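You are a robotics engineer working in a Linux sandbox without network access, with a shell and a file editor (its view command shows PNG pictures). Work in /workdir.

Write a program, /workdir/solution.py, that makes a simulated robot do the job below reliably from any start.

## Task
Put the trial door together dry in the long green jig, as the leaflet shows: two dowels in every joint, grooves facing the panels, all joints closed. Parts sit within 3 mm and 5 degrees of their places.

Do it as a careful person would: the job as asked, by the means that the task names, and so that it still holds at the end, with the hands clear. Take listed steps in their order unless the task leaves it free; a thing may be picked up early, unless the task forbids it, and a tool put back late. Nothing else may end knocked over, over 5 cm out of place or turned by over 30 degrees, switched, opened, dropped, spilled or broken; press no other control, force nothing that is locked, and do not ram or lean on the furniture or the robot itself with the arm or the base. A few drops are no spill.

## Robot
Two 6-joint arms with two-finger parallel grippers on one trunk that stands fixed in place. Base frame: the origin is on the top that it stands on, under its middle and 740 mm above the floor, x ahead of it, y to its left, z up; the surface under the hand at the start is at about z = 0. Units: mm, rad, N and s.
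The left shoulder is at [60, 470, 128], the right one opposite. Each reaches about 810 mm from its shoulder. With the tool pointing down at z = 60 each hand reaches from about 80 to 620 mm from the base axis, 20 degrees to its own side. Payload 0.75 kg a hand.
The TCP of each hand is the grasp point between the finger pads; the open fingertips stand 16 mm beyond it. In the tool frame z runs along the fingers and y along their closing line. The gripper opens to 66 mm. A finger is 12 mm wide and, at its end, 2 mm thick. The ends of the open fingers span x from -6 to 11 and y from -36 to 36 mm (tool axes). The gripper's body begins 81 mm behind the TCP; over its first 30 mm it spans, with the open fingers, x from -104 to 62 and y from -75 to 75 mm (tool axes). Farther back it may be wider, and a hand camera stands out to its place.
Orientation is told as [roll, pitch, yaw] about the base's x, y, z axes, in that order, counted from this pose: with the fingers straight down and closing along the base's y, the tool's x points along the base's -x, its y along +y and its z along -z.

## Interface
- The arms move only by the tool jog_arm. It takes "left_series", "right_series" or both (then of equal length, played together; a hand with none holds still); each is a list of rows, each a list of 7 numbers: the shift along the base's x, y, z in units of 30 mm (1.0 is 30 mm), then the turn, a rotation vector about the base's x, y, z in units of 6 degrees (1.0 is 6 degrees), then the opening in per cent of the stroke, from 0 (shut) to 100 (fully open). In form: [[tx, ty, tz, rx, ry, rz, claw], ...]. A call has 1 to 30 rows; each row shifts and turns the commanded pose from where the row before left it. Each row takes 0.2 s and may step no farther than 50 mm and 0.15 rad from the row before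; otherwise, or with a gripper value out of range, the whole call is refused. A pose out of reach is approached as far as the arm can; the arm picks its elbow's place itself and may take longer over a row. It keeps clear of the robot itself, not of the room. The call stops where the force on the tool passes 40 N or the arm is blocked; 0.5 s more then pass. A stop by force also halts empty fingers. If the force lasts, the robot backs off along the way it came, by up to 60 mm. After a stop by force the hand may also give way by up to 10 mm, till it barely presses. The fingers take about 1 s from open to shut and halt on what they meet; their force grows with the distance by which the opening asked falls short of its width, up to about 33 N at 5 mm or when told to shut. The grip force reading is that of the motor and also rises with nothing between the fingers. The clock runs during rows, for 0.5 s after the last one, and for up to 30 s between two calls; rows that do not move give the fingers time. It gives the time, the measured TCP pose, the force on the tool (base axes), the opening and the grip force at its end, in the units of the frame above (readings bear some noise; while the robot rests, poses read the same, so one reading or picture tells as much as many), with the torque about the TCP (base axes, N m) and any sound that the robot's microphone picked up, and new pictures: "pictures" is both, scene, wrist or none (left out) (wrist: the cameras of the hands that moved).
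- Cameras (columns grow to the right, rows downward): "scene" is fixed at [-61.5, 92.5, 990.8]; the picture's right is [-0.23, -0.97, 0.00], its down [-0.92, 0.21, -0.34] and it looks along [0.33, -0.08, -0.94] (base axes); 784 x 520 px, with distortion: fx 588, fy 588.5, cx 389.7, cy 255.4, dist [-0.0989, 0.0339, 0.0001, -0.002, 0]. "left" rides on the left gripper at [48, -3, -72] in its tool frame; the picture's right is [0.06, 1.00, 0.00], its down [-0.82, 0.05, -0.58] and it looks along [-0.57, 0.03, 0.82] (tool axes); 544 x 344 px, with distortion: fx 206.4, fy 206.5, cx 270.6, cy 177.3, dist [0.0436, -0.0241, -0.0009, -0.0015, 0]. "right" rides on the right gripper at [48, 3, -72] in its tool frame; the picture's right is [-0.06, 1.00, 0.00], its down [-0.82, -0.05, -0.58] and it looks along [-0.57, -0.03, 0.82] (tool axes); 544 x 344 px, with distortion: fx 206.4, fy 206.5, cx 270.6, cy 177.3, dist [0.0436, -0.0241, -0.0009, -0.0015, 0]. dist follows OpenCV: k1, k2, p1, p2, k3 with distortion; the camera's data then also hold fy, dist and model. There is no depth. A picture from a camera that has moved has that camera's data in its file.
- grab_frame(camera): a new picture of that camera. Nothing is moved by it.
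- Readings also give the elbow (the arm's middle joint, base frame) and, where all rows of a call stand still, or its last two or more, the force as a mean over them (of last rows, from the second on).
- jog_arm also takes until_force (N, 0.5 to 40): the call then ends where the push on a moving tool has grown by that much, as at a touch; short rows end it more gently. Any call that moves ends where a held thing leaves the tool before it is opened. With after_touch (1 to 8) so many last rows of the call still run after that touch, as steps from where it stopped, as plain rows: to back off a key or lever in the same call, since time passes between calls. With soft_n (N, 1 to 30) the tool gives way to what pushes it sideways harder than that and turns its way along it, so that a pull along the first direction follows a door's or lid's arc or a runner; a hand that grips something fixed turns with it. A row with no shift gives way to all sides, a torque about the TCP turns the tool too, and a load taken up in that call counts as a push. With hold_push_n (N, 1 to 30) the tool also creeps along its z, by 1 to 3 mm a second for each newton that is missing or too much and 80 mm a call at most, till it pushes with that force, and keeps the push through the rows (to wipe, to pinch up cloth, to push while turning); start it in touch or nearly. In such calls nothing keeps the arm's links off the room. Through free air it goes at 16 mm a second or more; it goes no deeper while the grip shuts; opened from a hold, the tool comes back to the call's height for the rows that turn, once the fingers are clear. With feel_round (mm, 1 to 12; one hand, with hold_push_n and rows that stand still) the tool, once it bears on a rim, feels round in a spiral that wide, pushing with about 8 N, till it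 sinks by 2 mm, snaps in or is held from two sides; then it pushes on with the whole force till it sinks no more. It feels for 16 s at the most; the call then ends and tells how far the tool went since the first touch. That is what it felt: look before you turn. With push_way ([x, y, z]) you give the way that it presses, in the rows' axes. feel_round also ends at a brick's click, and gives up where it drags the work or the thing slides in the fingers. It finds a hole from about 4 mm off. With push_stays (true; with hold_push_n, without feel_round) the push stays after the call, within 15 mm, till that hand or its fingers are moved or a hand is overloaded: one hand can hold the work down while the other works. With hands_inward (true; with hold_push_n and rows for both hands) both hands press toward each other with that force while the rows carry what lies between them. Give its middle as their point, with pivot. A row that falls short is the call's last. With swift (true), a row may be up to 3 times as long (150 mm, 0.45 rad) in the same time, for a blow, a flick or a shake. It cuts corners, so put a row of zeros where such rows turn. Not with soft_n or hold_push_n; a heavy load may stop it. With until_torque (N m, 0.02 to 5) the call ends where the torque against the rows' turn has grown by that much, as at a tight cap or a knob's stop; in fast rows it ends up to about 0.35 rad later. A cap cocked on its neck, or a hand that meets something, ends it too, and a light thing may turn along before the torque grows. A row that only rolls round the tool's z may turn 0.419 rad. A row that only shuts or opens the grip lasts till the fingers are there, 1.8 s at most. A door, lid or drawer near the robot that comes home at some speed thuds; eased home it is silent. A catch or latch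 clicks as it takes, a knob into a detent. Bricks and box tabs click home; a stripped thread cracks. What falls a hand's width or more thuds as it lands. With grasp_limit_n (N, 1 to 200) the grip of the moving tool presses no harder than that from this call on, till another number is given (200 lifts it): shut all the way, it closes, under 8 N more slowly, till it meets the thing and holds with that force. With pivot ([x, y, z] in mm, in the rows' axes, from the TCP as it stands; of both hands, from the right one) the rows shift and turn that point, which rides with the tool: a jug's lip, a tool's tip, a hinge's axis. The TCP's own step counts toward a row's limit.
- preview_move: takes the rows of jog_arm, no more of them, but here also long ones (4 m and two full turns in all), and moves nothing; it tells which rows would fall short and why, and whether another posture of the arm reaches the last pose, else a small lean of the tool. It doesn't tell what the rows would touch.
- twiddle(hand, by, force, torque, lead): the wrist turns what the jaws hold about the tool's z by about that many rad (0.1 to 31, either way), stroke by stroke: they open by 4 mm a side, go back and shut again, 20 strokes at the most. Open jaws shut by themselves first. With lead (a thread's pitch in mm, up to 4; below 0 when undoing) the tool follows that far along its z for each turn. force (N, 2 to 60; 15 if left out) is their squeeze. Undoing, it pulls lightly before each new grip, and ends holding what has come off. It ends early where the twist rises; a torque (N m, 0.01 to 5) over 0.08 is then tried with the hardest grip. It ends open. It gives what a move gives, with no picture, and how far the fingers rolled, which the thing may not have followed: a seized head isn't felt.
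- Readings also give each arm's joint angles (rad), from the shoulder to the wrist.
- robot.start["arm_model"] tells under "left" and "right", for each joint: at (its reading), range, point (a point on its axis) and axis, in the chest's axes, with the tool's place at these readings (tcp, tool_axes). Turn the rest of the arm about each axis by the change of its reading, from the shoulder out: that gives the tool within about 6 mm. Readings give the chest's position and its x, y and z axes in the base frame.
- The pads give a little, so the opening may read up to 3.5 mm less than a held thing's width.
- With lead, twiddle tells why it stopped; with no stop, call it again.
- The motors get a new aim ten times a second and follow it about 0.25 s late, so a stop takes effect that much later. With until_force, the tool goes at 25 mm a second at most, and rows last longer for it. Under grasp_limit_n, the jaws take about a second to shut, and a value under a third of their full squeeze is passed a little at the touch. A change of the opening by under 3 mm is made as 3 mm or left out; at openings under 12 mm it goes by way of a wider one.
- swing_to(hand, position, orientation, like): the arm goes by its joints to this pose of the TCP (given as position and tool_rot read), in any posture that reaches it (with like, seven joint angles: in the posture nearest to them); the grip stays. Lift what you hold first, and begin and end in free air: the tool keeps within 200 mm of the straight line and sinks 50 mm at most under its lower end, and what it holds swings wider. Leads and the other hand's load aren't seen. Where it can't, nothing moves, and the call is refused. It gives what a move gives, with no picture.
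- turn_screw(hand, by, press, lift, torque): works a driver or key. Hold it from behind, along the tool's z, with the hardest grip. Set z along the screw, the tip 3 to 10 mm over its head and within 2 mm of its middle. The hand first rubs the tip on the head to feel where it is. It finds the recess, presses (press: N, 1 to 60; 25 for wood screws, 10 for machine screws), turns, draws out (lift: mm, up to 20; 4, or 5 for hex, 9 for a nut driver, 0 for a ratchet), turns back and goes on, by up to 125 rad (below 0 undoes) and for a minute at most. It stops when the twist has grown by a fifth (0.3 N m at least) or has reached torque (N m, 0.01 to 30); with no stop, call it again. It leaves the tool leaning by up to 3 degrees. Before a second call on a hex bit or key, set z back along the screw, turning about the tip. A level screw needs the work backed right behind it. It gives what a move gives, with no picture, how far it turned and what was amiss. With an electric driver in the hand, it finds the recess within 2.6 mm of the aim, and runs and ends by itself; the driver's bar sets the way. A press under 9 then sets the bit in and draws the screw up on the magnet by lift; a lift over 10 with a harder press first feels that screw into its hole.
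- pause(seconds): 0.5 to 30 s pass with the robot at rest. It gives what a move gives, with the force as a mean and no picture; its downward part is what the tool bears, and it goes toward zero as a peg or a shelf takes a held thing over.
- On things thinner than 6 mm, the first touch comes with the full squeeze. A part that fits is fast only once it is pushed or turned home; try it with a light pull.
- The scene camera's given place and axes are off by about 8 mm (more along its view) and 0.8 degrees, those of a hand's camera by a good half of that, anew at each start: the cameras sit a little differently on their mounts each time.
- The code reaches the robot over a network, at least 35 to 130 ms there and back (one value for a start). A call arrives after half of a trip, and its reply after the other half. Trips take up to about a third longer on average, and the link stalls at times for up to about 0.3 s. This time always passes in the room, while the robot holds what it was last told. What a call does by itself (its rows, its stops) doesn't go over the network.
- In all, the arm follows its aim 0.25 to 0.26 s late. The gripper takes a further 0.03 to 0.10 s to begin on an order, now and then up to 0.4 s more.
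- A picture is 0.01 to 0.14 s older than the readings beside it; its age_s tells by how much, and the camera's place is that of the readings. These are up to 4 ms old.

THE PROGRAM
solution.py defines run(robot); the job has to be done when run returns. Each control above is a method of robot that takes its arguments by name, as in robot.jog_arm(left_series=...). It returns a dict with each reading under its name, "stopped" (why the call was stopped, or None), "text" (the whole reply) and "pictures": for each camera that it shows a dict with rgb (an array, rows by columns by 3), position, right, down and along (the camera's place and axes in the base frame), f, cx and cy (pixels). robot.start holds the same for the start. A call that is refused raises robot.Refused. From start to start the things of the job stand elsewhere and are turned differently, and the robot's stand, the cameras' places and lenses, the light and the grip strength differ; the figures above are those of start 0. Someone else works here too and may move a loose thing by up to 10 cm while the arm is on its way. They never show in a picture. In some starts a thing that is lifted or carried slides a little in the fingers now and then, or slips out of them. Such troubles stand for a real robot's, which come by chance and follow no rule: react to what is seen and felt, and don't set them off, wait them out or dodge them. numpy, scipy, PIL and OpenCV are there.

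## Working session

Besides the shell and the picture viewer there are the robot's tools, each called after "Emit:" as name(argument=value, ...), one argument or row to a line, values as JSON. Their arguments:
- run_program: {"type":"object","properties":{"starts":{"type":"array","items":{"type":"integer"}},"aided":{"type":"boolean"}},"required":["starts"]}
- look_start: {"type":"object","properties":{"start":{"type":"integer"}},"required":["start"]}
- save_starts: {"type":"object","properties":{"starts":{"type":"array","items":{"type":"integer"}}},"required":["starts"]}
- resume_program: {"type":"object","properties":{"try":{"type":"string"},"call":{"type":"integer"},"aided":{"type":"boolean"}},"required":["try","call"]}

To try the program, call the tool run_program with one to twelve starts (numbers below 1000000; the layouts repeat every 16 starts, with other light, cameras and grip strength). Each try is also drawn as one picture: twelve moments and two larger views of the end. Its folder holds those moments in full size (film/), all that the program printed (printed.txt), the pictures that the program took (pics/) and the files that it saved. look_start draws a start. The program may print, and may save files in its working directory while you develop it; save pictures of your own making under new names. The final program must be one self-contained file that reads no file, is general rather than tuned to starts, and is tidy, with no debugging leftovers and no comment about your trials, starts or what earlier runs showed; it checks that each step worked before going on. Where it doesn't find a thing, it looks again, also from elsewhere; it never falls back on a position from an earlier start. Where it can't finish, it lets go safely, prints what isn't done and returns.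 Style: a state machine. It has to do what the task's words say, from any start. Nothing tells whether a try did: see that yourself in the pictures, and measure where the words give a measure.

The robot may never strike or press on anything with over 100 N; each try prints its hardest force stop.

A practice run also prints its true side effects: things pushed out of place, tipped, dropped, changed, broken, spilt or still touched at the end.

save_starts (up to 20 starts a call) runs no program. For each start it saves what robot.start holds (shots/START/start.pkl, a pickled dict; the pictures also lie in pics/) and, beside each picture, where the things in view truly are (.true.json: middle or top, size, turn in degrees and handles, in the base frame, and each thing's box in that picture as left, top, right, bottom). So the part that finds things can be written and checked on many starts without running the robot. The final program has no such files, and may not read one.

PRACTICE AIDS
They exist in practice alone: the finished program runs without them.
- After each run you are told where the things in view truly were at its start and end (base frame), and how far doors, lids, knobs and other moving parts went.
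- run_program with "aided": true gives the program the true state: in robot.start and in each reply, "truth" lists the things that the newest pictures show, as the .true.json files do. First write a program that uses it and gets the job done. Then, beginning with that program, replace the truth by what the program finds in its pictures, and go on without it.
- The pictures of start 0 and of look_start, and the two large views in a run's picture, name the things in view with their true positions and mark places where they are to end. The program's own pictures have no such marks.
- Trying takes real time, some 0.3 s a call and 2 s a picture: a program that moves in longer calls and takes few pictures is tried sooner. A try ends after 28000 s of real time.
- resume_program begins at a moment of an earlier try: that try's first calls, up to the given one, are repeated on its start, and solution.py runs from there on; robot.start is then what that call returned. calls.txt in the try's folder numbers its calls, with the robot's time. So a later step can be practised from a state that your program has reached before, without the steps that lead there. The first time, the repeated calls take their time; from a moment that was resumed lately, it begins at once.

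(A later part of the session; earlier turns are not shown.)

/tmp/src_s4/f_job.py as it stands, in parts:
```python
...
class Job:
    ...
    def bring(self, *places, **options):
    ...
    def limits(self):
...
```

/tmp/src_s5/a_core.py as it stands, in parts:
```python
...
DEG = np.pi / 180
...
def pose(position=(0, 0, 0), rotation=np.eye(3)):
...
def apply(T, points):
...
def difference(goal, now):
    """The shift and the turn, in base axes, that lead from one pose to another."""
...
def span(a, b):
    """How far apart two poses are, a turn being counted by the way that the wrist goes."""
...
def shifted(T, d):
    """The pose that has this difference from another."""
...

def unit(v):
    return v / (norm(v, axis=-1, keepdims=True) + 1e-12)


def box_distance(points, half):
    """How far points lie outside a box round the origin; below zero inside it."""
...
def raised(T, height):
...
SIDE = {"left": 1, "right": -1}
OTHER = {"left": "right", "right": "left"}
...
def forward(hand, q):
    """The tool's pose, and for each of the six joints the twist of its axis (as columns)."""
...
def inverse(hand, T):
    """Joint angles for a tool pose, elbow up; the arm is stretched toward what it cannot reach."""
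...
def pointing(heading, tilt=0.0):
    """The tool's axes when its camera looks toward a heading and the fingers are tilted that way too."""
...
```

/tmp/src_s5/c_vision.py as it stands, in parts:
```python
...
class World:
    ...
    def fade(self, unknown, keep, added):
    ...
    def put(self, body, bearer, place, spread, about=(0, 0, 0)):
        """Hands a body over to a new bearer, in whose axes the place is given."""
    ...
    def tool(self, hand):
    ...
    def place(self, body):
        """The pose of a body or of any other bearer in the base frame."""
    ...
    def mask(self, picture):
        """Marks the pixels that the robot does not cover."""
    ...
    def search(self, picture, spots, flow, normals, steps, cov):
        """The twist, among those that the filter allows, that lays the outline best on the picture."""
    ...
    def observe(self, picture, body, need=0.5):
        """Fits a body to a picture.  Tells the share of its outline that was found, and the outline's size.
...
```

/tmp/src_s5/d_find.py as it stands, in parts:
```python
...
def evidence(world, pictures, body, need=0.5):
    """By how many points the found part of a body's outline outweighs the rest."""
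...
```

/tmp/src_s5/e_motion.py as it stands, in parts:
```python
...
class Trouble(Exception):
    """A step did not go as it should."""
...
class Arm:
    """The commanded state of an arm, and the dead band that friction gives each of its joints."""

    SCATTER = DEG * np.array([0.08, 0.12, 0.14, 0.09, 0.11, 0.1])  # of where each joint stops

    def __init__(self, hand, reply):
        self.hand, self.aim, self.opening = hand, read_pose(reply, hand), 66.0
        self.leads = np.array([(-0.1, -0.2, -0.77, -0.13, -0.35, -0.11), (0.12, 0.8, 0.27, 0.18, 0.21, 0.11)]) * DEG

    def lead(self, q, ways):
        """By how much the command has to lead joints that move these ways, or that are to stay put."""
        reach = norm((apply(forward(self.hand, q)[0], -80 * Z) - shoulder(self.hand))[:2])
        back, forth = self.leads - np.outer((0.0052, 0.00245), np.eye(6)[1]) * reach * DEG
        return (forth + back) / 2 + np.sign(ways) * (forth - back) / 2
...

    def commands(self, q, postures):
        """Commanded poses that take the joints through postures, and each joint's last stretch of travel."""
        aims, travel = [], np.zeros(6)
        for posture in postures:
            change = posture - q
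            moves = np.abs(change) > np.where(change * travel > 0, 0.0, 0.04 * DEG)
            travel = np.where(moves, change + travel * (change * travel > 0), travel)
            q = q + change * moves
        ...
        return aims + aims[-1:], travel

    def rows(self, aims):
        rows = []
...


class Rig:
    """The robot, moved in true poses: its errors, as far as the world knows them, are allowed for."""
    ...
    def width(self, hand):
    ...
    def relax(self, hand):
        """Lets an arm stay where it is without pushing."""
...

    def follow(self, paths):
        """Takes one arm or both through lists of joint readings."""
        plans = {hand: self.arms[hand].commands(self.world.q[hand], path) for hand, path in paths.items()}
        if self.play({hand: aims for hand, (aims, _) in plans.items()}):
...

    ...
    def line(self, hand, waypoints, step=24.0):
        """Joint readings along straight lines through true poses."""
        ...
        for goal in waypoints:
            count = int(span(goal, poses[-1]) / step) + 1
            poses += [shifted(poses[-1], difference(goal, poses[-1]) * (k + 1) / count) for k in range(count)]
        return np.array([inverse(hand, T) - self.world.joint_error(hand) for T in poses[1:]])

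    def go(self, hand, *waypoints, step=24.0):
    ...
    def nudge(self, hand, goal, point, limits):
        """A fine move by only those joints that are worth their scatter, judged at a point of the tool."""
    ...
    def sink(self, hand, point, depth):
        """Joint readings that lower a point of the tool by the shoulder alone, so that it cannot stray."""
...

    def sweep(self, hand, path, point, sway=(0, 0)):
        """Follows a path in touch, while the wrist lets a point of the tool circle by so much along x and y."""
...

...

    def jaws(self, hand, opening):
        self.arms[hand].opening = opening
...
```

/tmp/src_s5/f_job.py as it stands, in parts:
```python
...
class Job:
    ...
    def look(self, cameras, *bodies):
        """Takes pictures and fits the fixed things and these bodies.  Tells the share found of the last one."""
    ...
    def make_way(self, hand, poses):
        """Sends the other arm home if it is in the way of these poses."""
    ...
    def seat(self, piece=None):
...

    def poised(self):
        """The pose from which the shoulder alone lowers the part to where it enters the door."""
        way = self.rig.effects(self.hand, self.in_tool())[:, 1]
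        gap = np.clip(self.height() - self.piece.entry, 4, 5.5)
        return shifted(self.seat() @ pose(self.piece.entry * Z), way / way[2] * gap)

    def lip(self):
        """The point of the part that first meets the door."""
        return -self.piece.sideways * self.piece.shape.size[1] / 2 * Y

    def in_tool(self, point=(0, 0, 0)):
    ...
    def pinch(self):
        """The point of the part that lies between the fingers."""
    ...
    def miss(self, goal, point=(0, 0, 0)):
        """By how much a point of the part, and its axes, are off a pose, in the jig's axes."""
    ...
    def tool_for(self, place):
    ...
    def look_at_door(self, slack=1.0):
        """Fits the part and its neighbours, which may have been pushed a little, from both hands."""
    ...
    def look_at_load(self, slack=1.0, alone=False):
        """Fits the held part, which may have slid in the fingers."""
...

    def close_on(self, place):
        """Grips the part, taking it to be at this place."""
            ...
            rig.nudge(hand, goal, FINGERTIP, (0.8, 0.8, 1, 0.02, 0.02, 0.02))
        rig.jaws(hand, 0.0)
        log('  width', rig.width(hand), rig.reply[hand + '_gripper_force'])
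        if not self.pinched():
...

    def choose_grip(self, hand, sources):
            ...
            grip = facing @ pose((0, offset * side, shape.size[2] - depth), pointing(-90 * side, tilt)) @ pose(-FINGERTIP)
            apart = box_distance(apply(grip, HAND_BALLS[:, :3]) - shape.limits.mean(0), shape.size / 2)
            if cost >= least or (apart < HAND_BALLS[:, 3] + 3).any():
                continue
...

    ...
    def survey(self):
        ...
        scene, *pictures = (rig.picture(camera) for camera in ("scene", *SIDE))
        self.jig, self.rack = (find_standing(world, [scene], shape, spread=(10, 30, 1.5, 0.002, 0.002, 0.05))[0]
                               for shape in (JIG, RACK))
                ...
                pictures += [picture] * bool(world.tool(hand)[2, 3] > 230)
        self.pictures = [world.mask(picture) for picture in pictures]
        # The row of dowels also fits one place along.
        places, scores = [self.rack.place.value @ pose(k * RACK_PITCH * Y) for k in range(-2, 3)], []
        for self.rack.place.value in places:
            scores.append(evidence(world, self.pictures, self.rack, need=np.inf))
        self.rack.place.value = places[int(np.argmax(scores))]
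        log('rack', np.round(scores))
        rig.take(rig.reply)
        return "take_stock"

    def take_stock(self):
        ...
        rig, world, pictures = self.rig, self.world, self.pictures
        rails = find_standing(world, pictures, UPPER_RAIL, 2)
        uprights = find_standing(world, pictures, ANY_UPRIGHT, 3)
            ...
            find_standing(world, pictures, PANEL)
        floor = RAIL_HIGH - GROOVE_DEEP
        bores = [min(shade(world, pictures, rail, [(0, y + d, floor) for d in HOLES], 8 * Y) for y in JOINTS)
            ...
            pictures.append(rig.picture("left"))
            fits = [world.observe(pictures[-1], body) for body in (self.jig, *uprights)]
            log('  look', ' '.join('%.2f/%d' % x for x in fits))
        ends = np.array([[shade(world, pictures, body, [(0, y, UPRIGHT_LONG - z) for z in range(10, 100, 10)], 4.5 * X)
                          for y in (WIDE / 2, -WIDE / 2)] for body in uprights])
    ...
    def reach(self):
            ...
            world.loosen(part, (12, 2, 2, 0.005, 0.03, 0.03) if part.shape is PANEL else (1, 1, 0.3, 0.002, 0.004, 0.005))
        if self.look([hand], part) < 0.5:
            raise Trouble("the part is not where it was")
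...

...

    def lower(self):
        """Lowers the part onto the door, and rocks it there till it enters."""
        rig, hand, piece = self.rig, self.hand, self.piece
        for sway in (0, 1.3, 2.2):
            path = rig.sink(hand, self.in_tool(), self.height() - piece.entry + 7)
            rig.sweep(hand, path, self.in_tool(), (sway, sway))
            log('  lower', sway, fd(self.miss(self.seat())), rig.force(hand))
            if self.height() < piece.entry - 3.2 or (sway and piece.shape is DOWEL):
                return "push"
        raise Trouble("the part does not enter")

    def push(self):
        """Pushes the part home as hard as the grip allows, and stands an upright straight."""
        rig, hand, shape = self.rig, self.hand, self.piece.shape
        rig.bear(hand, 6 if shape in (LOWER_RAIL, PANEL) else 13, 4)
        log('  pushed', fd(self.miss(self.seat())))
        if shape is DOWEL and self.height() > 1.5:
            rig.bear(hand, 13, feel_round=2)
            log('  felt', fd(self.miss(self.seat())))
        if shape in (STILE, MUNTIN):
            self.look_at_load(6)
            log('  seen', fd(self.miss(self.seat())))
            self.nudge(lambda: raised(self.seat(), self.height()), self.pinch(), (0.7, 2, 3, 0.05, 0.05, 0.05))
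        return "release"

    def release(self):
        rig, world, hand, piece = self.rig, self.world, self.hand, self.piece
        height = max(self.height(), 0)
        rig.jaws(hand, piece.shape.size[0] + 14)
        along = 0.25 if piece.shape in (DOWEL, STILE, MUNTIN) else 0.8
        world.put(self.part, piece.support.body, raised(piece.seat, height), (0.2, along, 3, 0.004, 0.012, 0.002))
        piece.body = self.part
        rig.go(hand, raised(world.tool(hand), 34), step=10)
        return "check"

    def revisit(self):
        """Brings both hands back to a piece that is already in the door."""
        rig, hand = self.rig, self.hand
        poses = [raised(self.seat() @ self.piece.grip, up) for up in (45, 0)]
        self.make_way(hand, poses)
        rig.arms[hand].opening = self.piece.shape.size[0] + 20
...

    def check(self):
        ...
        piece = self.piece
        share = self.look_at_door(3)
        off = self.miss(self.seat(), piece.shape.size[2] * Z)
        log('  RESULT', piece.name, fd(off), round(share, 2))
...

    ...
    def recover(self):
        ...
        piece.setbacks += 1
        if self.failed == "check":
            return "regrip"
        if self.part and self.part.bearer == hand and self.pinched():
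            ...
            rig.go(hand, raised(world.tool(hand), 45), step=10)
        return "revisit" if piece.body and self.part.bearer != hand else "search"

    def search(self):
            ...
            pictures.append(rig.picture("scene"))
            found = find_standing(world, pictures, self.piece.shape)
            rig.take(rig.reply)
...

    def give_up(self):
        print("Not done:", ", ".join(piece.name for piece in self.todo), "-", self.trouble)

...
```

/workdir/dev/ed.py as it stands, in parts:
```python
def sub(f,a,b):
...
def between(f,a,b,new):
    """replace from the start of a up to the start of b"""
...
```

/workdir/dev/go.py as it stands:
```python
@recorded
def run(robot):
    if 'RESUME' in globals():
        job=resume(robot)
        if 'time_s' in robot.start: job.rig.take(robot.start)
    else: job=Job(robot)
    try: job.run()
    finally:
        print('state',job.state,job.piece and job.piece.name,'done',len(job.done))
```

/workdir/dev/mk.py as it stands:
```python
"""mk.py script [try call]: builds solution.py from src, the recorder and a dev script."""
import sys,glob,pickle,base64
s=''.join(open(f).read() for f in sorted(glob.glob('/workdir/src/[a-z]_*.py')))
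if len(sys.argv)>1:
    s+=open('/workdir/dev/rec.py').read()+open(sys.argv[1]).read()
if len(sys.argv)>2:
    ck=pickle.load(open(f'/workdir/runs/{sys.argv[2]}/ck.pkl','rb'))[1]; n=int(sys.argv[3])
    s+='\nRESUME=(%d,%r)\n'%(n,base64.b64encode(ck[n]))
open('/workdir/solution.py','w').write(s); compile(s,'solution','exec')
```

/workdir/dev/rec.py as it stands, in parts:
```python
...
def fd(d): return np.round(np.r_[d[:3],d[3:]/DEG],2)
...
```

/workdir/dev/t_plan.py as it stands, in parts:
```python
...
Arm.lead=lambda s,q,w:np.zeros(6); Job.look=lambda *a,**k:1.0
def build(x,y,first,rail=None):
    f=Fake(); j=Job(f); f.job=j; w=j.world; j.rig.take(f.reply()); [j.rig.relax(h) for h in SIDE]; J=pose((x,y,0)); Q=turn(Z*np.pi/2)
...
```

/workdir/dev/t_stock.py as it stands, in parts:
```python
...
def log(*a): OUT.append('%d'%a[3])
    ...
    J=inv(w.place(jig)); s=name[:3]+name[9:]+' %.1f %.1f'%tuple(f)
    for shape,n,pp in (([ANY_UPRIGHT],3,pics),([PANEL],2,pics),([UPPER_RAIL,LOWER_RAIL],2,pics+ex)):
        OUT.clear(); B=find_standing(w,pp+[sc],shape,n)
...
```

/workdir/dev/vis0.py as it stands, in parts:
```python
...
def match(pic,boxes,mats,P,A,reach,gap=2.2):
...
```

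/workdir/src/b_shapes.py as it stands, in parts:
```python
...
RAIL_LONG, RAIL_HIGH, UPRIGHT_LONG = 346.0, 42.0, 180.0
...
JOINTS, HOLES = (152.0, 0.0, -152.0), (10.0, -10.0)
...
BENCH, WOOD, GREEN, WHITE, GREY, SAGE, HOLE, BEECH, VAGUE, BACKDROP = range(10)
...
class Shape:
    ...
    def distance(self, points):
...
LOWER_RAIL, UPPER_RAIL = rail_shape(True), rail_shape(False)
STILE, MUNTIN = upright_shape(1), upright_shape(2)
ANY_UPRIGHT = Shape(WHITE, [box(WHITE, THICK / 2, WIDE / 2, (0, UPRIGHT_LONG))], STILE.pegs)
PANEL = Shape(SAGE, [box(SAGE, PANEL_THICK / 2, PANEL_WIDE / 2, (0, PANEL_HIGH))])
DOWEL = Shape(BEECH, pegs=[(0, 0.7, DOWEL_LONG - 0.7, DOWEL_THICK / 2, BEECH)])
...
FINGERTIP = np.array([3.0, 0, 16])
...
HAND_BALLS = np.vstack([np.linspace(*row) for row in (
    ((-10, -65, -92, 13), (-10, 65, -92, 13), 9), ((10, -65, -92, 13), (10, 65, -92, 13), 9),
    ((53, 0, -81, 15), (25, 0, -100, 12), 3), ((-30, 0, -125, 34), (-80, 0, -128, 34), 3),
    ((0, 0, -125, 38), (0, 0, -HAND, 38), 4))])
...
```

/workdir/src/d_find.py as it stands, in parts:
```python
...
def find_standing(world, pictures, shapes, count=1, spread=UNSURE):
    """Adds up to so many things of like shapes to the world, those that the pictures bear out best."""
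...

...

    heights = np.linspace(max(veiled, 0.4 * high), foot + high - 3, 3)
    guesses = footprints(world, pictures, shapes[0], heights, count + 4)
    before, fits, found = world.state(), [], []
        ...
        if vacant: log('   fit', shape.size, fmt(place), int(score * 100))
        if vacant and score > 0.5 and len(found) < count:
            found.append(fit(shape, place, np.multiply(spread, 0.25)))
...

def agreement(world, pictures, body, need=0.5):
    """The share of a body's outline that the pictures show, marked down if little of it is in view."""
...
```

```bash
cd /workdir && cat > /tmp/e.py <<'E'
exec(open('/workdir/dev/ed.py').read())
sub('d_find.py','score > 0.5 and','score > (0.72 if shape.paint == WHITE else 0.5) and')
sub('d_find.py','count + 4)','count + 5)')
F='f_job.py'
sub(F,'find_standing(world, [scene], shape, spread','find_standing(world, [scene], [shape], spread')
sub(F,'''        self.pictures = [world.mask(picture) for picture in pictures]
''','''        self.pictures = [world.mask(picture) for picture in pictures]
''')
sub(F,'scores.append(evidence(','scores.append(agreement(')
sub(F,'''        log('rack', np.round(scores))
''','''        log('rack', np.round(scores, 2))
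        world.fade(world.scene, 1.0, np.diag(np.repeat([3, 0.003], 3) ** 2))
        for body in (self.jig, self.rack):
            world.observe(scene, body)
        self.pictures.append(scene)
''')
between(F,'        rails = find_standing(','        floor = RAIL_HIGH','''        rails = find_standing(world, pictures, [UPPER_RAIL, LOWER_RAIL], 2)
        uprights = find_standing(world, pictures, [ANY_UPRIGHT], 3)
        find_standing(world, pictures, [PANEL], 2)
''')
sub(F,'find_standing(world, pictures, self.piece.shape)','find_standing(world, pictures, [self.piece.shape])')
sub(F,'''            apart = box_distance(apply(grip, HAND_BALLS[:, :3]) - shape.limits.mean(0), shape.size / 2)
            if cost >= least or (apart < HAND_BALLS[:, 3] + 3).any():''','''            if cost >= least or (shape.distance(apply(grip, HAND_BALLS[:, :3])) < HAND_BALLS[:, 3] + 3).any():''')
sub(F,'if self.look([hand], part) < 0.5:','if self.look([hand], part) < (0.2 if part.shape is DOWEL else 0.5):')
M='e_motion.py'
between(M,'    def sweep(','    def jaws(','''    def sweep(self, hand, path, point, sway=(0, 0), force=0.0):
        """Follows a path in touch and bears down, while the wrist sways a point of the tool along x and y."""
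        effects = self.effects(hand, point)
        path = [*path] + [path[-1]] * (28 - len(path) if any(sway) else 5 * bool(force))
        k = np.arange(1, len(path) + 1)[:, None]
        figure = np.sin(k * (1.1, 0.75)) * np.minimum(np.minimum(k, k[::-1] - 1) / 6, 1) * sway
        path += np.pad(figure @ inv(effects[[0, 1, 5], 3:]).T[:2], ((0, 0), (3, 0)))
        self.follow({hand: path}, -effects[2] * Arm.GIVE * force)

''')
sub(M,'''    def follow(self, paths):
        """Takes one arm or both through lists of joint readings."""
        plans = {hand: self.arms[hand].commands(self.world.q[hand], path) for hand, path in paths.items()}''','''    def follow(self, paths, strain=0.0):
        """Takes one arm or both through lists of joint readings; a strain of the joints makes it push."""
        plans = {hand: self.arms[hand].commands(self.world.q[hand], path, strain) for hand, path in paths.items()}''')
between(M,'    def commands(','    def rows(','''    def commands(self, q, postures, strain):
        """Commanded poses that take the joints through postures, and each joint's last stretch of travel."""
        aims, travel = [self.aim], np.zeros(6)
        for count, posture in enumerate(postures, 1):
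            change = posture - q
            moves = np.abs(change) > np.where(change * travel > 0, 0.0, 0.04 * DEG)
            travel = np.where(moves, change + travel * (change * travel > 0), travel)
            q = q + change * moves
            aims += straight(aims[-1], forward(self.hand, q + self.lead(q, travel) + strain * min(count / 3, 1))[0], 31)
        return aims[1:] + aims[-1:], travel

''')
sub(M,'''            count = int(span(goal, poses[-1]) / step) + 1
            poses += [shifted(poses[-1], difference(goal, poses[-1]) * (k + 1) / count) for k in range(count)]
''','''            poses += straight(poses[-1], goal, step)
''')
sub('a_core.py','''def unit(v):''','''def straight(start, goal, step):
    """Poses along the straight way to a goal, at most a step apart."""
    count = int(span(goal, start) / step) + 1
    return [shifted(start, difference(goal, start) * (k + 1) / count) for k in range(count)]


def unit(v):''')
sub(M,'''  # of where each joint stops
''','''  # of where each joint stops
    GIVE = DEG / np.array([3000, 4000, 8000, 1200, 1500, 1000])  # of each joint, for a torque of 1 N mm
''')
between(F,'    def poised(','    def lip(','''    def poised(self):
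        """The pose from which the shoulder alone lowers the part to where it enters the door."""
        way = self.rig.effects(self.hand, self.in_tool())[:, 1]
        gap = np.clip(self.height() - self.piece.entry, 4, 5.5)
        sunk = 3.5 if (self.piece.shape, self.piece.support.shape) == (DOWEL, LOWER_RAIL) else 0.5
        return shifted(self.seat() @ pose((self.piece.entry - sunk) * Z), way / way[2] * (gap + sunk))

''')
between(F,'    def lower(','    def revisit(','''    def lower(self):
        """Lowers the part onto the door, and rocks it there till it enters."""
        rig, hand, piece = self.rig, self.hand, self.piece
        rig.sweep(hand, rig.sink(hand, self.in_tool(), self.height() - piece.entry + 3), self.in_tool())
        log('  lower', fd(self.miss(self.seat())), rig.force(hand))
        for sway in (0, 1.2, 2.0):
            rig.sweep(hand, rig.sink(hand, self.in_tool(), 0.5), self.in_tool(), (sway, sway), 4 if sway else 6)
            log('  lower', sway, fd(self.miss(self.seat())), rig.force(hand))
            if self.height() < piece.entry - 1.8:
                return "push"
        raise Trouble("the part does not enter")

    def push(self):
        """Pushes the part on as far as the grip allows, and stands an upright straight."""
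        rig, hand, shape = self.rig, self.hand, self.piece.shape
        for attempt in range(1 if shape is DOWEL else 6):
            before = self.height()
            sway = 0 if shape is DOWEL or attempt == 0 else 0.8
            rig.sweep(hand, rig.line(hand, [self.tool_for(raised(self.seat(), max(before - 3, 0)))], 1) if shape is not DOWEL
                      else rig.sink(hand, FINGERTIP, 0.5), FINGERTIP, (sway, sway), 8)
            log('  pushed', fd(self.miss(self.seat())), fd(self.miss(self.seat(), self.pinch()))[:2], rig.force(hand))
            if self.height() < 0.5 or (attempt and self.height() > before - 0.7):
                break
        rig.relax(hand)
        if shape in (STILE, MUNTIN):
            self.look_at_load(6)
            log('  seen', fd(self.miss(self.seat())))
            self.nudge(lambda: raised(self.seat(), self.height()), self.pinch(), (0.7, 2, 3, 0.05, 0.05, 0.05))
        return "release"

    def release(self):
        rig, world, hand, piece = self.rig, self.world, self.hand, self.piece
        height = max(self.height(), 0)
        rig.jaws(hand, piece.shape.size[0] + 14)
        along = 0.25 if piece.shape in (DOWEL, STILE, MUNTIN) else 0.8
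        world.put(self.part, piece.support.body, raised(piece.seat, height), (0.2, along, 0.5 if piece.shape is DOWEL else 3, 0.004, 0.012, 0.002))
        piece.body = self.part
        rig.go(hand, raised(world.tool(hand), 20 if piece.shape is DOWEL else 34), step=10)
        if piece.shape is DOWEL and piece.support.shape is not LOWER_RAIL:
            log('  stands', self.look_at_door(3), fd(self.miss(self.seat())))
        return "press" if piece.shape in (DOWEL, UPPER_RAIL) else "check"

    def press(self):
        """Presses the part home with shut fingertips, which sway so that it does not jam."""
        rig, world, shape = self.rig, self.world, self.piece.shape
        spots = JOINTS[::-1] if shape in (LOWER_RAIL, UPPER_RAIL) else (0,)
        heights = {y: self.miss(self.seat(), y * Y)[2] for y in spots}
        for force in (14, 18, 22, 26, 28, 28):
            for y in list(heights):
                heights[y] = self.press_at(np.array([0, y, shape.size[2]]), heights[y], force)
                if heights[y] < 1.2:
                    del heights[y]
            if not heights:
                break
        rig.go(self.hand, raised(world.tool(self.hand), 20), step=10)
        if heights:
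            raise Trouble("the part does not go home")
        return "check"

    def press_at(self, spot, height, force):
        """Presses once on a point of the part, and tells how high above its seat that leaves it."""
        rig, world = self.rig, self.world
        top = apply(self.seat(), spot + height * Z)
        if self.piece.shape is not DOWEL:
            top[:2] = apply(world.place(self.part), spot)[:2]
        for tilt, hand in product(range(0, 60, 3), (self.hand, OTHER[self.hand])[:1 + bool(spot[1])]):
            tip = FINGERTIP + X * min(tilt / 3, 3.5)
            goal = pose(top + 2.5 * Z, pointing(-90 * SIDE[hand], tilt)) @ pose(-tip)
            if inverse(hand, goal)[2] > 50 * DEG:
                break
        if span(world.tool(hand), goal) > 40:
            rig.go(self.hand, raised(world.tool(self.hand), 12), step=6)
            self.hand, rig.arms[hand].opening = hand, 0.0
            self.make_way(hand, [goal, raised(goal, 40)])
            rig.travel(hand, raised(goal, 15))
        if rig.width(hand) > 2:
            rig.jaws(hand, 0.0)
        self.bring(goal, tip, (0.6, 0.8, 1.5))
        rig.sweep(hand, rig.sink(hand, tip, (apply(world.tool(hand), tip) - top)[2]), tip)
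        rig.sweep(hand, rig.sink(hand, tip, 0.5), tip, (0.8, 1.1), force)
        off = apply(inv(self.seat()) @ world.tool(hand), tip) - spot
        log('  press', hand, tilt, spot[1], force, off, rig.force(hand))
        rig.relax(hand)
        if off[2] < -3.5:
            rig.go(hand, raised(world.tool(hand), height - off[2] + 20), step=8)
            raise Trouble("the fingers found nothing to press on")
        self.part.place.value = raised(self.part.place.value, max(off[2], 0) - self.height())
        return off[2]

''')
between(F,'    def close_on(',"        rig.jaws(hand, 0.0)\n        log('  width'",'''    def bring(self, goal, point, leeway):
        """Moves the empty hand straight to a pose, till a point of it is within so much of its place."""
        self.rig.go(self.hand, goal, step=7)
        for _ in range(5):
            if (np.abs(apply(goal, point) - apply(self.world.tool(self.hand), point)) < leeway).all():
                return
            self.rig.nudge(self.hand, goal, point, (*leeway, 0.025, 0.025, 0.025))

    def close_on(self, place):
        """Grips the part, taking it to be at this place."""
        rig, world, hand = self.rig, self.world, self.hand
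        self.bring(place @ self.piece.grip, FINGERTIP, (0.8, 0.8, 1))
''')
sub(F,'''        share = self.look_at_door(3)
        off =''','''        share = 1 if piece.shape is DOWEL else self.look_at_door(3)
        off =''')
sub(F,'''        if self.failed == "check":
            return "regrip"''','''        if self.failed == "press":
            return "give_up"
        if self.failed == "check":
            return "press" if self.height() > 1.3 else "regrip"''')
sub(F,'''", ".join(piece.name for piece in self.todo), "-"''','''self.todo[0].name, "-"''')
sub(F,'''        return "revisit" if piece.body and self.part.bearer != hand else "search"''','''        return "revisit" if piece.body and self.part.bearer != hand else "search" if piece.shape is not DOWEL and piece.setbacks < 3 else "give_up"''')
E
python3 /tmp/e.py; sed -i 's/(\[ANY_UPRIGHT\],3,pics),(\[PANEL\],2,pics),(\[UPPER_RAIL,LOWER_RAIL\],2,pics+ex)/([UPPER_RAIL,LOWER_RAIL],2,pics),([ANY_UPRIGHT],3,pics),([PANEL],2,pics)/' dev/t_stock.py; dev/par dev/t_stock.py | sed 's/([^)]*)//g' | tr -s ' '
```

```text
0197 1.0 0.9 | 94,93,57 | 92,89,85,32 | 78,65,34 49s
0271 0.9 0.9 | 94,92,57 | 90,90,87,25 | 80,71,22 49s
02711 1.0 0.9 | 93,83,52 | 92,89,89,40 | 84,73,35 40s
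0272 1.0 0.8 | 94,90,51 | 91,85,85,29 | 86,67,41 45s
0274 0.9 0.9 | 92,91,65 | 87,85,83,30 | 86,70,27 46s
0276 1.0 0.9 | 93,89,55 | 89,88,82,53 | 83,65,55 39s
0279 0.9 0.9 | 92,84,54 | 91,88,87,24 | 87,69,42 45s
0270 0.9 0.9 | 93,82,54 | 89,88,83,28 | 80,68,32 47s
02710 1.0 0.9 | 92,89,51 | 91,84,71,50 | 78,68,52 52s
02714 1.0 0.9 | 92,89,51 | 87,86,83,30 | 75,65,35 52s
0273 1.0 0.9 | 95,91,56 | 91,86,85,40 | 79,74,45 52s
0275 0.9 0.9 | 93,93,55 | 90,90,88,27 | 83,72,41 47s
0278 1.0 0.9 | 96,89,61 | 92,90,87,31 | 84,56,43 48s
```

```bash
cd /workdir && cat > /tmp/e.py <<'E'
exec(open('/workdir/dev/ed.py').read())
sub('d_find.py','(0.72 if shape.paint == WHITE else 0.5)','(0.72 if long == RAIL_LONG else 0.5)')
F='f_job.py'
between(F,'''            fits = [world.observe(pictures[-1], body) for''','        ends = np.array','''            world.observe(pictures[-1], self.jig)
        world.bodies = [body for body in world.bodies if body not in uprights]
        uprights = find_standing(world, pictures, [ANY_UPRIGHT], 3)
''')
s=open('/workdir/dev/t_plan.py').read()
s=s.replace("def build(","""_sw=Rig.sweep
def sweep(s,h,path,point,sway=(0,0),force=0):
    j=s.robot.job
    if force and j.state!='lower' and (j.state=='press' or j.piece.shape is not DOWEL): path=s.line(h,[raised(s.world.tool(h),-j.height())])
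    _sw(s,h,path,point,sway)
Rig.sweep=sweep
def build(""")
open('/workdir/dev/t_plan.py','w').write(s)
E
python3 /tmp/e.py; dev/tp 320 0 right & dev/tp 320 99 left > /tmp/o2; wait; cat /tmp/o2
```

```text
== 320 0 right
bottom rail                  t=  36 cpu=  1 grip left 13 -5 0 4.4 52; watch right 180 57 72 12
right stile                  t= 378 cpu=  9 grip left 20 0 54 39.6 48; watch right 180 57 72 34
right panel                  t= 446 cpu= 10 grip right 20 0 12 30.9 49; watch left 180 45 72 12
muntin                       t= 507 cpu= 11 grip left 20 0 9 16.3 47; watch right 180 45 72 34
left panel                   t= 573 cpu= 17 grip right 12 0 45 6.2 45; watch left 180 45 72 12
left stile                   t= 645 cpu= 18 grip left 20 0 0 11.7 60; watch right 180 45 82 12
dowel in the left stile      t= 707 cpu= 22 grip left 11 0 0 5.2 60; watch right 180 45 72 12; press left 0
dowel in the left stile      t= 760 cpu= 23 grip left 11 0 0 5.2 65; watch right 180 45 72 12; press left 0
dowel in the muntin          t= 811 cpu= 24 grip left 11 0 27 4.6 49; watch right 180 45 72 12; press left 30
dowel in the muntin          t= 860 cpu= 24 grip left 11 0 24 4.6 52; watch right 180 45 72 12; press left 24
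dowel in the right stile     t= 907 cpu= 25 grip right 11 0 0 5.2 60; watch left 180 45 72 12; press right 0
dowel in the right stile     t= 957 cpu= 26 grip right 11 0 0 5.2 65; watch left 180 45 72 12; press right 0
right stile                  t= 975 cpu= 26 watch right 180 45 72 34
muntin                       t= 982 cpu= 26 watch right 180 45 72 34
left stile                   t= 991 cpu= 27 watch right 180 45 82 12
top rail                     t=1091 cpu= 30 grip right 20 0 27 12.9 48; watch left 180 45 72 34; press left 0
== 320 99 left
bottom rail                  t=  35 cpu=  2 grip left 13 -5 0 4.4 84; watch right 180 57 72 12
left stile                   t= 359 cpu= 10 grip left 20 0 0 42.0 87; watch right 180 45 72 12
left panel                   t= 412 cpu= 11 grip right 20 0 51 21.5 52; watch left 180 22 60 12
muntin                       t= 476 cpu= 14 grip left 20 0 6 13.8 49; watch right 180 45 72 12
right panel                  t= 538 cpu= 15 grip right 20 0 15 50.1 48; watch left 180 45 72 12
right stile                  t= 615 cpu= 21 grip left 20 0 39 3.6 46; watch right 180 45 72 12
dowel in the left stile      t= 657 cpu= 22 grip left 11 0 0 5.2 80; watch right 180 45 72 12; press left 0
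dowel in the left stile      t= 712 cpu= 23 grip left 11 0 0 5.2 83; watch right 180 45 82 12; press left 0
dowel in the muntin          t= 768 cpu= 23 grip left 11 0 6 5.1 51; watch right 180 45 72 12; press left 6
dowel in the muntin          t= 819 cpu= 25 grip left 11 0 0 5.2 50; watch right 180 45 72 12; press left 0
dowel in the right stile     t= 863 cpu= 25 grip right 11 0 15 4.9 48; watch left 180 45 72 12; press right 18
dowel in the right stile     t= 910 cpu= 25 grip right 11 0 12 5.0 51; watch left 180 45 72 12; press right 12
left stile                   t= 924 cpu= 26 watch right 180 45 82 12
muntin                       t= 931 cpu= 26 watch right 180 45 72 34
right stile                  t= 953 cpu= 27 watch right 180 45 72 12
top rail                     t=1031 cpu= 29 grip right 20 15 42 12.8 44; watch left 180 57 60 34; press left 0
```

```bash
cd /workdir && python3 dev/mk.py dev/go.py
```

```text
(no output)
```

Emit:
run_program(
  starts=[0,1,2,3,4,5,6,7,8,9,10,11],
)

```text
start 0: the program ran to its end; ended at 396 s after 158 calls; force stops 0; side effects: none; picture: runs/028_start0/film.png
truly, at the start (base frame, mm): 
truly, at the end (base frame, mm): 
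Not done: bottom rail - the part does not go home
state None bottom rail done 0

start 1: the program ran to its end; ended at 795 s after 409 calls; force stops 0; side effects: none; picture: runs/028_start1/film.png
truly, at the start (base frame, mm): 
truly, at the end (base frame, mm): 
Not done: right stile - the fingers found nothing to press on
state None right stile done 7

start 2: the program ran to its end; ended at 266 s after 124 calls; force stops 0; side effects: none; picture: runs/028_start2/film.png
truly, at the start (base frame, mm): 
truly, at the end (base frame, mm): 
Not done: dowel under the left stile - the part does not go home
state None dowel under the left stile done 1

start 3: the program ran to its end; ended at 1084 s after 585 calls; force stops 0; side effects: none; picture: runs/028_start3/film.png
truly, at the start (base frame, mm): 
truly, at the end (base frame, mm): 
Not done: muntin - the fingers found nothing to press on
state None muntin done 9

start 4: the program ran to its end; ended at 256 s after 120 calls; force stops 0; side effects: none; picture: runs/028_start4/film.png
truly, at the start (base frame, mm): 
truly, at the end (base frame, mm): 
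Not done: dowel under the left stile - the part does not go home
state None dowel under the left stile done 1

start 5: the program ran to its end; ended at 1082 s after 658 calls; force stops 0; side effects: none; picture: runs/028_start5/film.png
truly, at the start (base frame, mm): 
truly, at the end (base frame, mm): 
Not done: right panel - the part is not seen in its place
state None right panel done 8

start 6: the program ran to its end; ended at 263 s after 120 calls; force stops 0; side effects: none; picture: runs/028_start6/film.png
truly, at the start (base frame, mm): 
truly, at the end (base frame, mm): 
Not done: dowel under the left stile - the part does not go home
state None dowel under the left stile done 1

start 7: the program ran to its end; ended at 695 s after 348 calls; force stops 1, the hardest at 41 N; side effects: none; picture: runs/028_start7/film.png
truly, at the start (base frame, mm): 
truly, at the end (base frame, mm): 
Not done: dowel under the right stile - a move was cut short
state None dowel under the right stile done 5

start 8: the program ran to its end; ended at 256 s after 115 calls; force stops 0; side effects: none; picture: runs/028_start8/film.png
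truly, at the start (base frame, mm): 
truly, at the end (base frame, mm): 
Not done: dowel under the left stile - the part does not go home
state None dowel under the left stile done 1

start 9: the program ran to its end; ended at 255 s after 113 calls; force stops 0; side effects: none; picture: runs/028_start9/film.png
truly, at the start (base frame, mm): 
truly, at the end (base frame, mm): 
Not done: dowel under the left stile - the part does not go home
state None dowel under the left stile done 1

start 10: the program ran to its end; ended at 410 s after 192 calls; force stops 0; side effects: none; picture: runs/028_start10/film.png
truly, at the start (base frame, mm): 
truly, at the end (base frame, mm): 
Not done: dowel under the muntin - the part does not go home
state None dowel under the muntin done 3

start 11: the program ran to its end; ended at 603 s after 301 calls; force stops 0; side effects: none; picture: runs/028_start11/film.png
truly, at the start (base frame, mm): 
truly, at the end (base frame, mm): 
Not done: dowel under the right stile - the part does not go home
state None dowel under the right stile done 5
```

```bash
cd /workdir; cat > dev/pr.py <<'E'
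"""pr.py run [name filter]: compact table of lower/push/press per piece"""
import sys,re,glob
for f in sorted(glob.glob('/workdir/runs/%s*/log.txt'%sys.argv[1])):
    name=None; out=[]
    for l in open(f):
        m=re.match(r'\[(\d+)\] CHECKPOINT reach (.*) t=',l)
        if m: out.append([m[2],f.split('start')[1].split('/')[0]+':'+m[1]]); continue
        v=re.findall(r'\[([^\]]*)\]',l)
        if not out or len(v)<2 and 'TROUBLE' not in l: continue
        k=l.split()[1]
        if k in('lower','pushed','press'):
            a=[float(x) for x in v[1].split()]; out[-1].append('%s(%.1f %.1f %.1f|%.0f)'%({'lower':'l','pushed':'u','press':''}[k],*a[:3],float(v[-1].split()[2])))
        if k=='TROUBLE': out[-1].append('!'+l.split()[2])
    for o in out:
        if len(sys.argv)<3 or re.search(sys.argv[2],o[0]): print(*o[1:2],*o[int(sys.argv[3]) if len(sys.argv)>3 else 2:])
E
python3 dev/pr.py 028 dowel 4
```

```text
1:64 u(0.1 -0.1 12.0|12) (-0.0 -0.5 9.5|13) (-1.4 0.3 5.7|16) (0.1 0.1 1.1|17)
1:115 u(0.1 -0.3 12.1|11) (-1.5 0.9 9.7|12) (-0.7 -0.2 5.8|15) (-0.7 1.8 1.1|18)
1:157 u(-0.2 -1.2 12.0|10) (1.7 -0.5 9.1|13) (-0.1 -0.1 4.0|16) (-0.2 0.4 0.8|23)
1:197 u(-0.5 -0.7 11.0|8) (0.3 0.8 7.8|12) (0.1 0.1 1.1|17)
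1:244 u(-0.8 0.1 11.8|8) (-0.8 -0.8 8.5|11) (-1.2 -1.1 2.5|12) (1.1 -0.3 0.4|21)
1:288 u(-0.1 0.1 11.1|11) (0.1 -0.1 7.3|12) (-0.3 -1.1 0.9|14)
10:58 u(-0.4 0.1 12.5|10) (0.4 -0.5 8.6|12) (-1.4 1.2 0.8|12)
10:92 u(-0.9 0.3 12.4|10) (0.8 -0.5 9.1|12) (-1.9 -0.1 4.6|15) (0.5 -0.5 0.5|19)
10:136 u(0.6 -0.3 12.6|12) (-1.4 -0.2 10.5|19) (-0.8 -0.3 9.7|24) (-0.6 -1.3 9.3|28) (-0.9 -1.6 8.9|25) (1.0 -0.6 8.6|31) (-0.7 -2.1 7.3|26) !press
11:61 u(-0.1 0.4 12.6|8) (-0.7 -0.2 9.9|13) (0.9 0.6 7.2|17) (-2.5 1.5 1.4|19) (1.4 -0.3 1.2|24)
11:115 u(-0.6 -0.5 11.5|10) (-0.6 -0.0 8.9|11) (0.6 0.2 5.0|14) (-0.5 0.2 1.3|17) (-0.5 0.5 0.8|27)
11:164 u(0.1 0.2 12.3|10) (-0.8 0.3 6.9|12) (0.5 0.2 0.6|20)
11:202 u(0.4 -0.8 11.6|11) (-0.5 0.3 7.4|12) (-0.5 1.1 0.6|19)
11:236 u(0.5 0.2 12.5|10) (0.3 1.4 13.0|19) (1.1 -0.5 8.0|18) (0.2 -1.3 2.0|19) (1.3 -0.8 1.9|30) (1.2 0.6 1.8|30) (0.9 0.1 1.7|26) !press
2:65 u(0.1 -0.4 12.4|11) (-2.2 -0.9 9.8|14) (0.3 -0.6 7.5|17) (-0.0 -0.4 1.8|18) (0.6 0.3 1.5|27) (-0.3 -0.2 1.7|28) (-0.9 0.5 1.4|29) !press
3:58 u(0.7 -1.2 12.0|12) (-0.2 -1.2 11.9|13) (1.8 0.8 9.8|17) (0.8 -1.5 8.6|19) (-0.9 1.4 0.7|20)
3:117 u(0.1 -0.8 9.5|11) (0.1 -1.2 6.9|14) (-1.2 0.6 0.9|13)
3:163 u(-0.4 -0.8 11.3|10) (1.0 0.3 7.3|14) (-2.1 -0.8 0.3|20)
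3:206 u(-0.0 -0.3 11.4|10) (-1.3 1.1 4.0|9) (0.6 -0.1 0.3|18)
3:253 u(0.3 0.6 10.7|9) (-1.6 -0.9 6.7|11) (0.6 -1.1 2.4|15) (-0.3 -0.0 1.1|20)
3:297 u(-0.5 -0.8 10.0|7) (0.3 -0.3 7.8|12) (-1.3 -0.5 1.6|14) (1.1 -0.1 1.2|19) (-0.0 -0.7 1.1|25)
4:60 u(-0.1 -0.0 13.0|10) (0.4 -0.0 12.6|15) (-1.8 0.3 8.6|18) (-0.3 1.5 3.6|18) (0.1 0.6 2.0|21) (-0.3 0.3 1.9|29) (-0.5 0.8 2.1|29) !press
5:62 u(0.1 0.3 12.4|11) (0.5 -0.0 8.9|15) (-1.2 0.8 2.3|13) (0.1 0.3 0.9|24)
5:97 u(0.1 -0.1 11.8|11) (-0.1 -0.3 7.8|9) (-0.8 0.4 1.6|13) (0.3 0.9 0.9|23)
5:145 u(0.2 -0.1 11.8|10) (-1.0 1.1 7.1|13) (-0.2 0.5 0.6|15)
5:185 u(0.3 0.1 10.7|9) (-0.8 0.4 3.4|9) (-1.1 0.2 0.6|20)
5:226 u(0.1 0.2 11.6|13) (-0.4 -0.2 4.3|11) (0.2 -0.2 1.3|20) (1.1 1.0 0.9|24)
5:272 u(0.1 1.3 11.2|12) (0.0 -0.2 4.2|10) (-0.3 -0.6 1.2|19)
6:64 u(0.0 -0.6 12.8|10) (1.1 -0.1 10.5|11) (0.1 -0.3 7.6|16) (-1.7 -0.2 3.1|17) (0.5 0.7 1.6|23) (-0.4 -0.5 1.4|28) (0.3 0.2 1.4|27) !press
7:68 u(0.4 -0.2 12.4|10) (-1.2 -0.4 9.7|11) (0.2 0.4 3.7|13) (0.2 -0.2 1.3|18) (0.3 -0.5 1.1|26)
7:114 u(0.3 0.3 12.3|10) (0.9 -0.6 10.6|11) (-0.1 -0.0 7.5|15) (-0.7 -0.1 2.2|18) (-0.5 0.7 1.1|24)
7:166 u(-0.3 -0.8 12.4|11) (-0.7 0.0 9.4|16) (-0.2 1.1 5.0|17) (0.7 1.7 1.3|20) (-1.3 0.8 1.1|30)
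7:221 u(-0.2 -0.5 11.7|11) (-1.1 -0.9 9.0|16) (1.0 -0.1 6.3|17) (-0.1 0.5 1.1|19)
7:269 u(0.8 1.0 12.5|12) (1.5 0.4 6.1|9) (0.9 -1.1 2.5|17) (2.0 1.0 1.5|24) (0.5 1.1 1.4|28) (0.2 0.8 1.4|29) !press
8:61 u(-0.6 0.1 13.2|10) (0.4 -0.3 9.9|13) (-1.0 0.9 2.2|12) (0.8 -0.1 1.6|21) (-1.0 0.6 1.6|29) (-1.6 0.6 1.8|26) (-0.2 0.7 1.8|27) !press
9:57 u(0.1 -0.1 12.6|9) (-0.7 0.4 8.9|11) (-0.1 0.3 1.6|18) (-0.3 0.7 1.6|25) (0.7 -0.6 1.8|31) (0.1 0.1 1.6|33) (-0.0 0.3 1.8|29) !press
```

```bash
cd /workdir && dev/lr 028_start1 325 409 150 | grep -v 'lead\|nudge\| grip'; dev/lr 028_start0 45 110 150 | grep -v 'lead\|nudge\| grip\| look' | head -24
```

```text
[327] press right 0 0.0 18 [-0.27 -1.05 0.86] [-2.8 -4. 13.5]
[329] ## check dowel under the right stile t=643
[329] RESULT dowel under the right stile [-0.02 -0. 0.86 0. 0. 0. ] 1
[329] ## choose dowel under the right stile t=643
[329] ## reach right stile t=643
[333] look left 0.77/188 0.98/47 0.68/136
[333] ## grasp right stile t=661
[337] width 11.0 28.0
[340] look left 0.78/220 1.00/49 0.33/120
[340] held 55 [ 0. 0.18 0.71 0.16 -0. -0. ]
[340] ## carry right stile t=670
[343] watch right 180 57 72 12
[346] look right 0.98/331 0.62/50 0.90/20 0.90/39 0.80/44 0.89/256
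[347] look left 0.00/0 0.00/0 0.00/0 0.00/0 0.00/0 0.88/118
[347] held [-0.22 -0.13 1.65 0.04 0.06 -0.37]
[347] ## poise right stile t=690
[352] look right 0.98/343 0.68/44 0.81/16 0.97/33 0.79/38 0.87/268
[353] look left 0.00/0 0.00/0 0.00/0 0.00/0 0.00/0 0.84/111
[353] align [-0.56 2.34 -0.96 0.68 0.11 -0.94]
[358] look right 0.99/344 0.67/43 0.76/17 0.94/33 0.82/39 0.86/264
[359] look left 0.00/0 0.00/0 0.00/0 0.00/0 0.00/0 0.94/114
[359] align [ 0.38 -0.1 0. 0.23 0.4 -0.02]
[359] ## lower right stile t=700
[360] lower [ 0.39 -0.37 18.88 0.23 0.31 -0.06] [0.1 0.5 1.6]
[361] lower 0 [ 0.13 -0.98 17.34 0.21 0.39 -0.12] [-2.33 3.34 4.78]
[361] ## push right stile t=703
[362] pushed [-0.75 0.33 17.21 -0.28 -0.19 -0.39] [-1.27 1.14] [ 6.12 -10.52 10.4 ]
[363] pushed [-0.03 -0.25 14.06 0.2 0.25 -0.02] [ 0.68 -0.81] [-3. 5.5 4.8]
[364] pushed [-2.01 4.89 13.94 0.42 -0.08 -0.07] [-2.23 3.71] [ 1.5 -0.9 1.7]
[366] look right 0.98/348 0.61/41 0.65/17 1.00/16 0.57/21 0.89/265
[367] look left 0.00/0 0.00/0 0.00/0 0.00/0 0.00/0 0.98/111
[367] seen [ 0.16 -0.46 15.08 -1.47 -0.72 -0.08]
[370] ## release right stile t=723
[372] ## check right stile t=726
[373] look right 0.98/340 0.61/38 0.75/16 1.00/17 0.82/22 0.91/277
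[374] look left 0.00/0 0.00/0 0.00/0 0.00/0 0.00/0 0.96/150
[374] RESULT right stile [-1.71 0.4 14.51 -0.22 -0.52 -0.01] 0.93
[374] TROUBLE check the part is not home
[374] ## recover right stile t=726
[374] ## press right stile t=726
[383] press left 45 0.0 14 [-3.08 -0.02 12.69] [-4.5 5. 11.9]
[388] press left 45 0.0 18 [-1.91 0.51 6.86] [-1.7 0.8 15.5]
[393] press left 45 0.0 22 [-2.65 1.42 4.81] [ 1.6 -2.2 24.3]
[397] press left 45 0.0 26 [-3.12 -0.36 3.39] [-4.4 5.5 21.4]
[402] press left 45 0.0 28 [-7.38 -1.12 2.2 ] [-3.7 1.8 25.9]
[407] press left 45 0.0 28 [ -0.96 5.71 -60.92] [-1.4 1.9 -0.3]
[409] TROUBLE press the fingers found nothing to press on
[409] ## recover right stile t=795
[409] ## give_up right stile t=795
[409] real 1102.110957145691
[45] held [ 0.03 1.29 -0.5 0.31 0.14 0.05]
[45] ## poise bottom rail t=129
[49] align [-0.52 0.12 0. 0.2 0.5 0.1 ]
[49] ## lower bottom rail t=132
[50] lower [-0.14 -0.53 22.4 0.1 0.42 0.17] [ 0.2 -1.4 1. ]
[51] lower 0 [ 0. 1.09 13.86 0.89 0.66 0.1 ] [-2.02 6.22 0.96]
[51] ## push bottom rail t=136
[52] pushed [ 0.12 0.5 11.66 0.09 -0.02 0.07] [0.11 0.44] [ 5.96 -11.06 6.03]
[53] pushed [ 0.37 0.35 11.46 -0.21 -0.14 0.1 ] [0.3 0.47] [-1.2 4.9 13.1]
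[54] ## release bottom rail t=146
[56] ## check bottom rail t=150
[58] RESULT bottom rail [ 0.13 0.24 12.42 -0.03 0.13 0.11] 0.6
[58] TROUBLE check the part is not home
[58] ## recover bottom rail t=150
[58] ## press bottom rail t=150
[70] press right 0 -152.0 14 [ 1.92 -0.93 19.12] [-3.9 -4.5 26.4]
[78] press right 0 0.0 14 [0.28 0.98 6.69] [-2.4 -1.2 16.6]
[88] press left 0 152.0 14 [-1.86 4.62 -1.71] [-0.2 2.6 1.7]
[96] press right 0 -152.0 18 [ 2.16 1.02 18.97] [-2.7 -2.7 24.5]
[105] press right 0 0.0 18 [0.52 1.09 7.06] [ 0.2 0. 28.2]
```

```bash
cd /workdir && python3 dev/sh.py 028_start0 2 1.5 48 49 57 58; cp pics/a.png pics/b.png; ls runs/028_start0/film/ | head -20
```

```text
00_0s.png
01_18s.png
02_43s.png
03_85s.png
04_116s.png
05_146s.png
06_183s.png
07_221s.png
08_264s.png
09_294s.png
10_352s.png
11_396s.png
```

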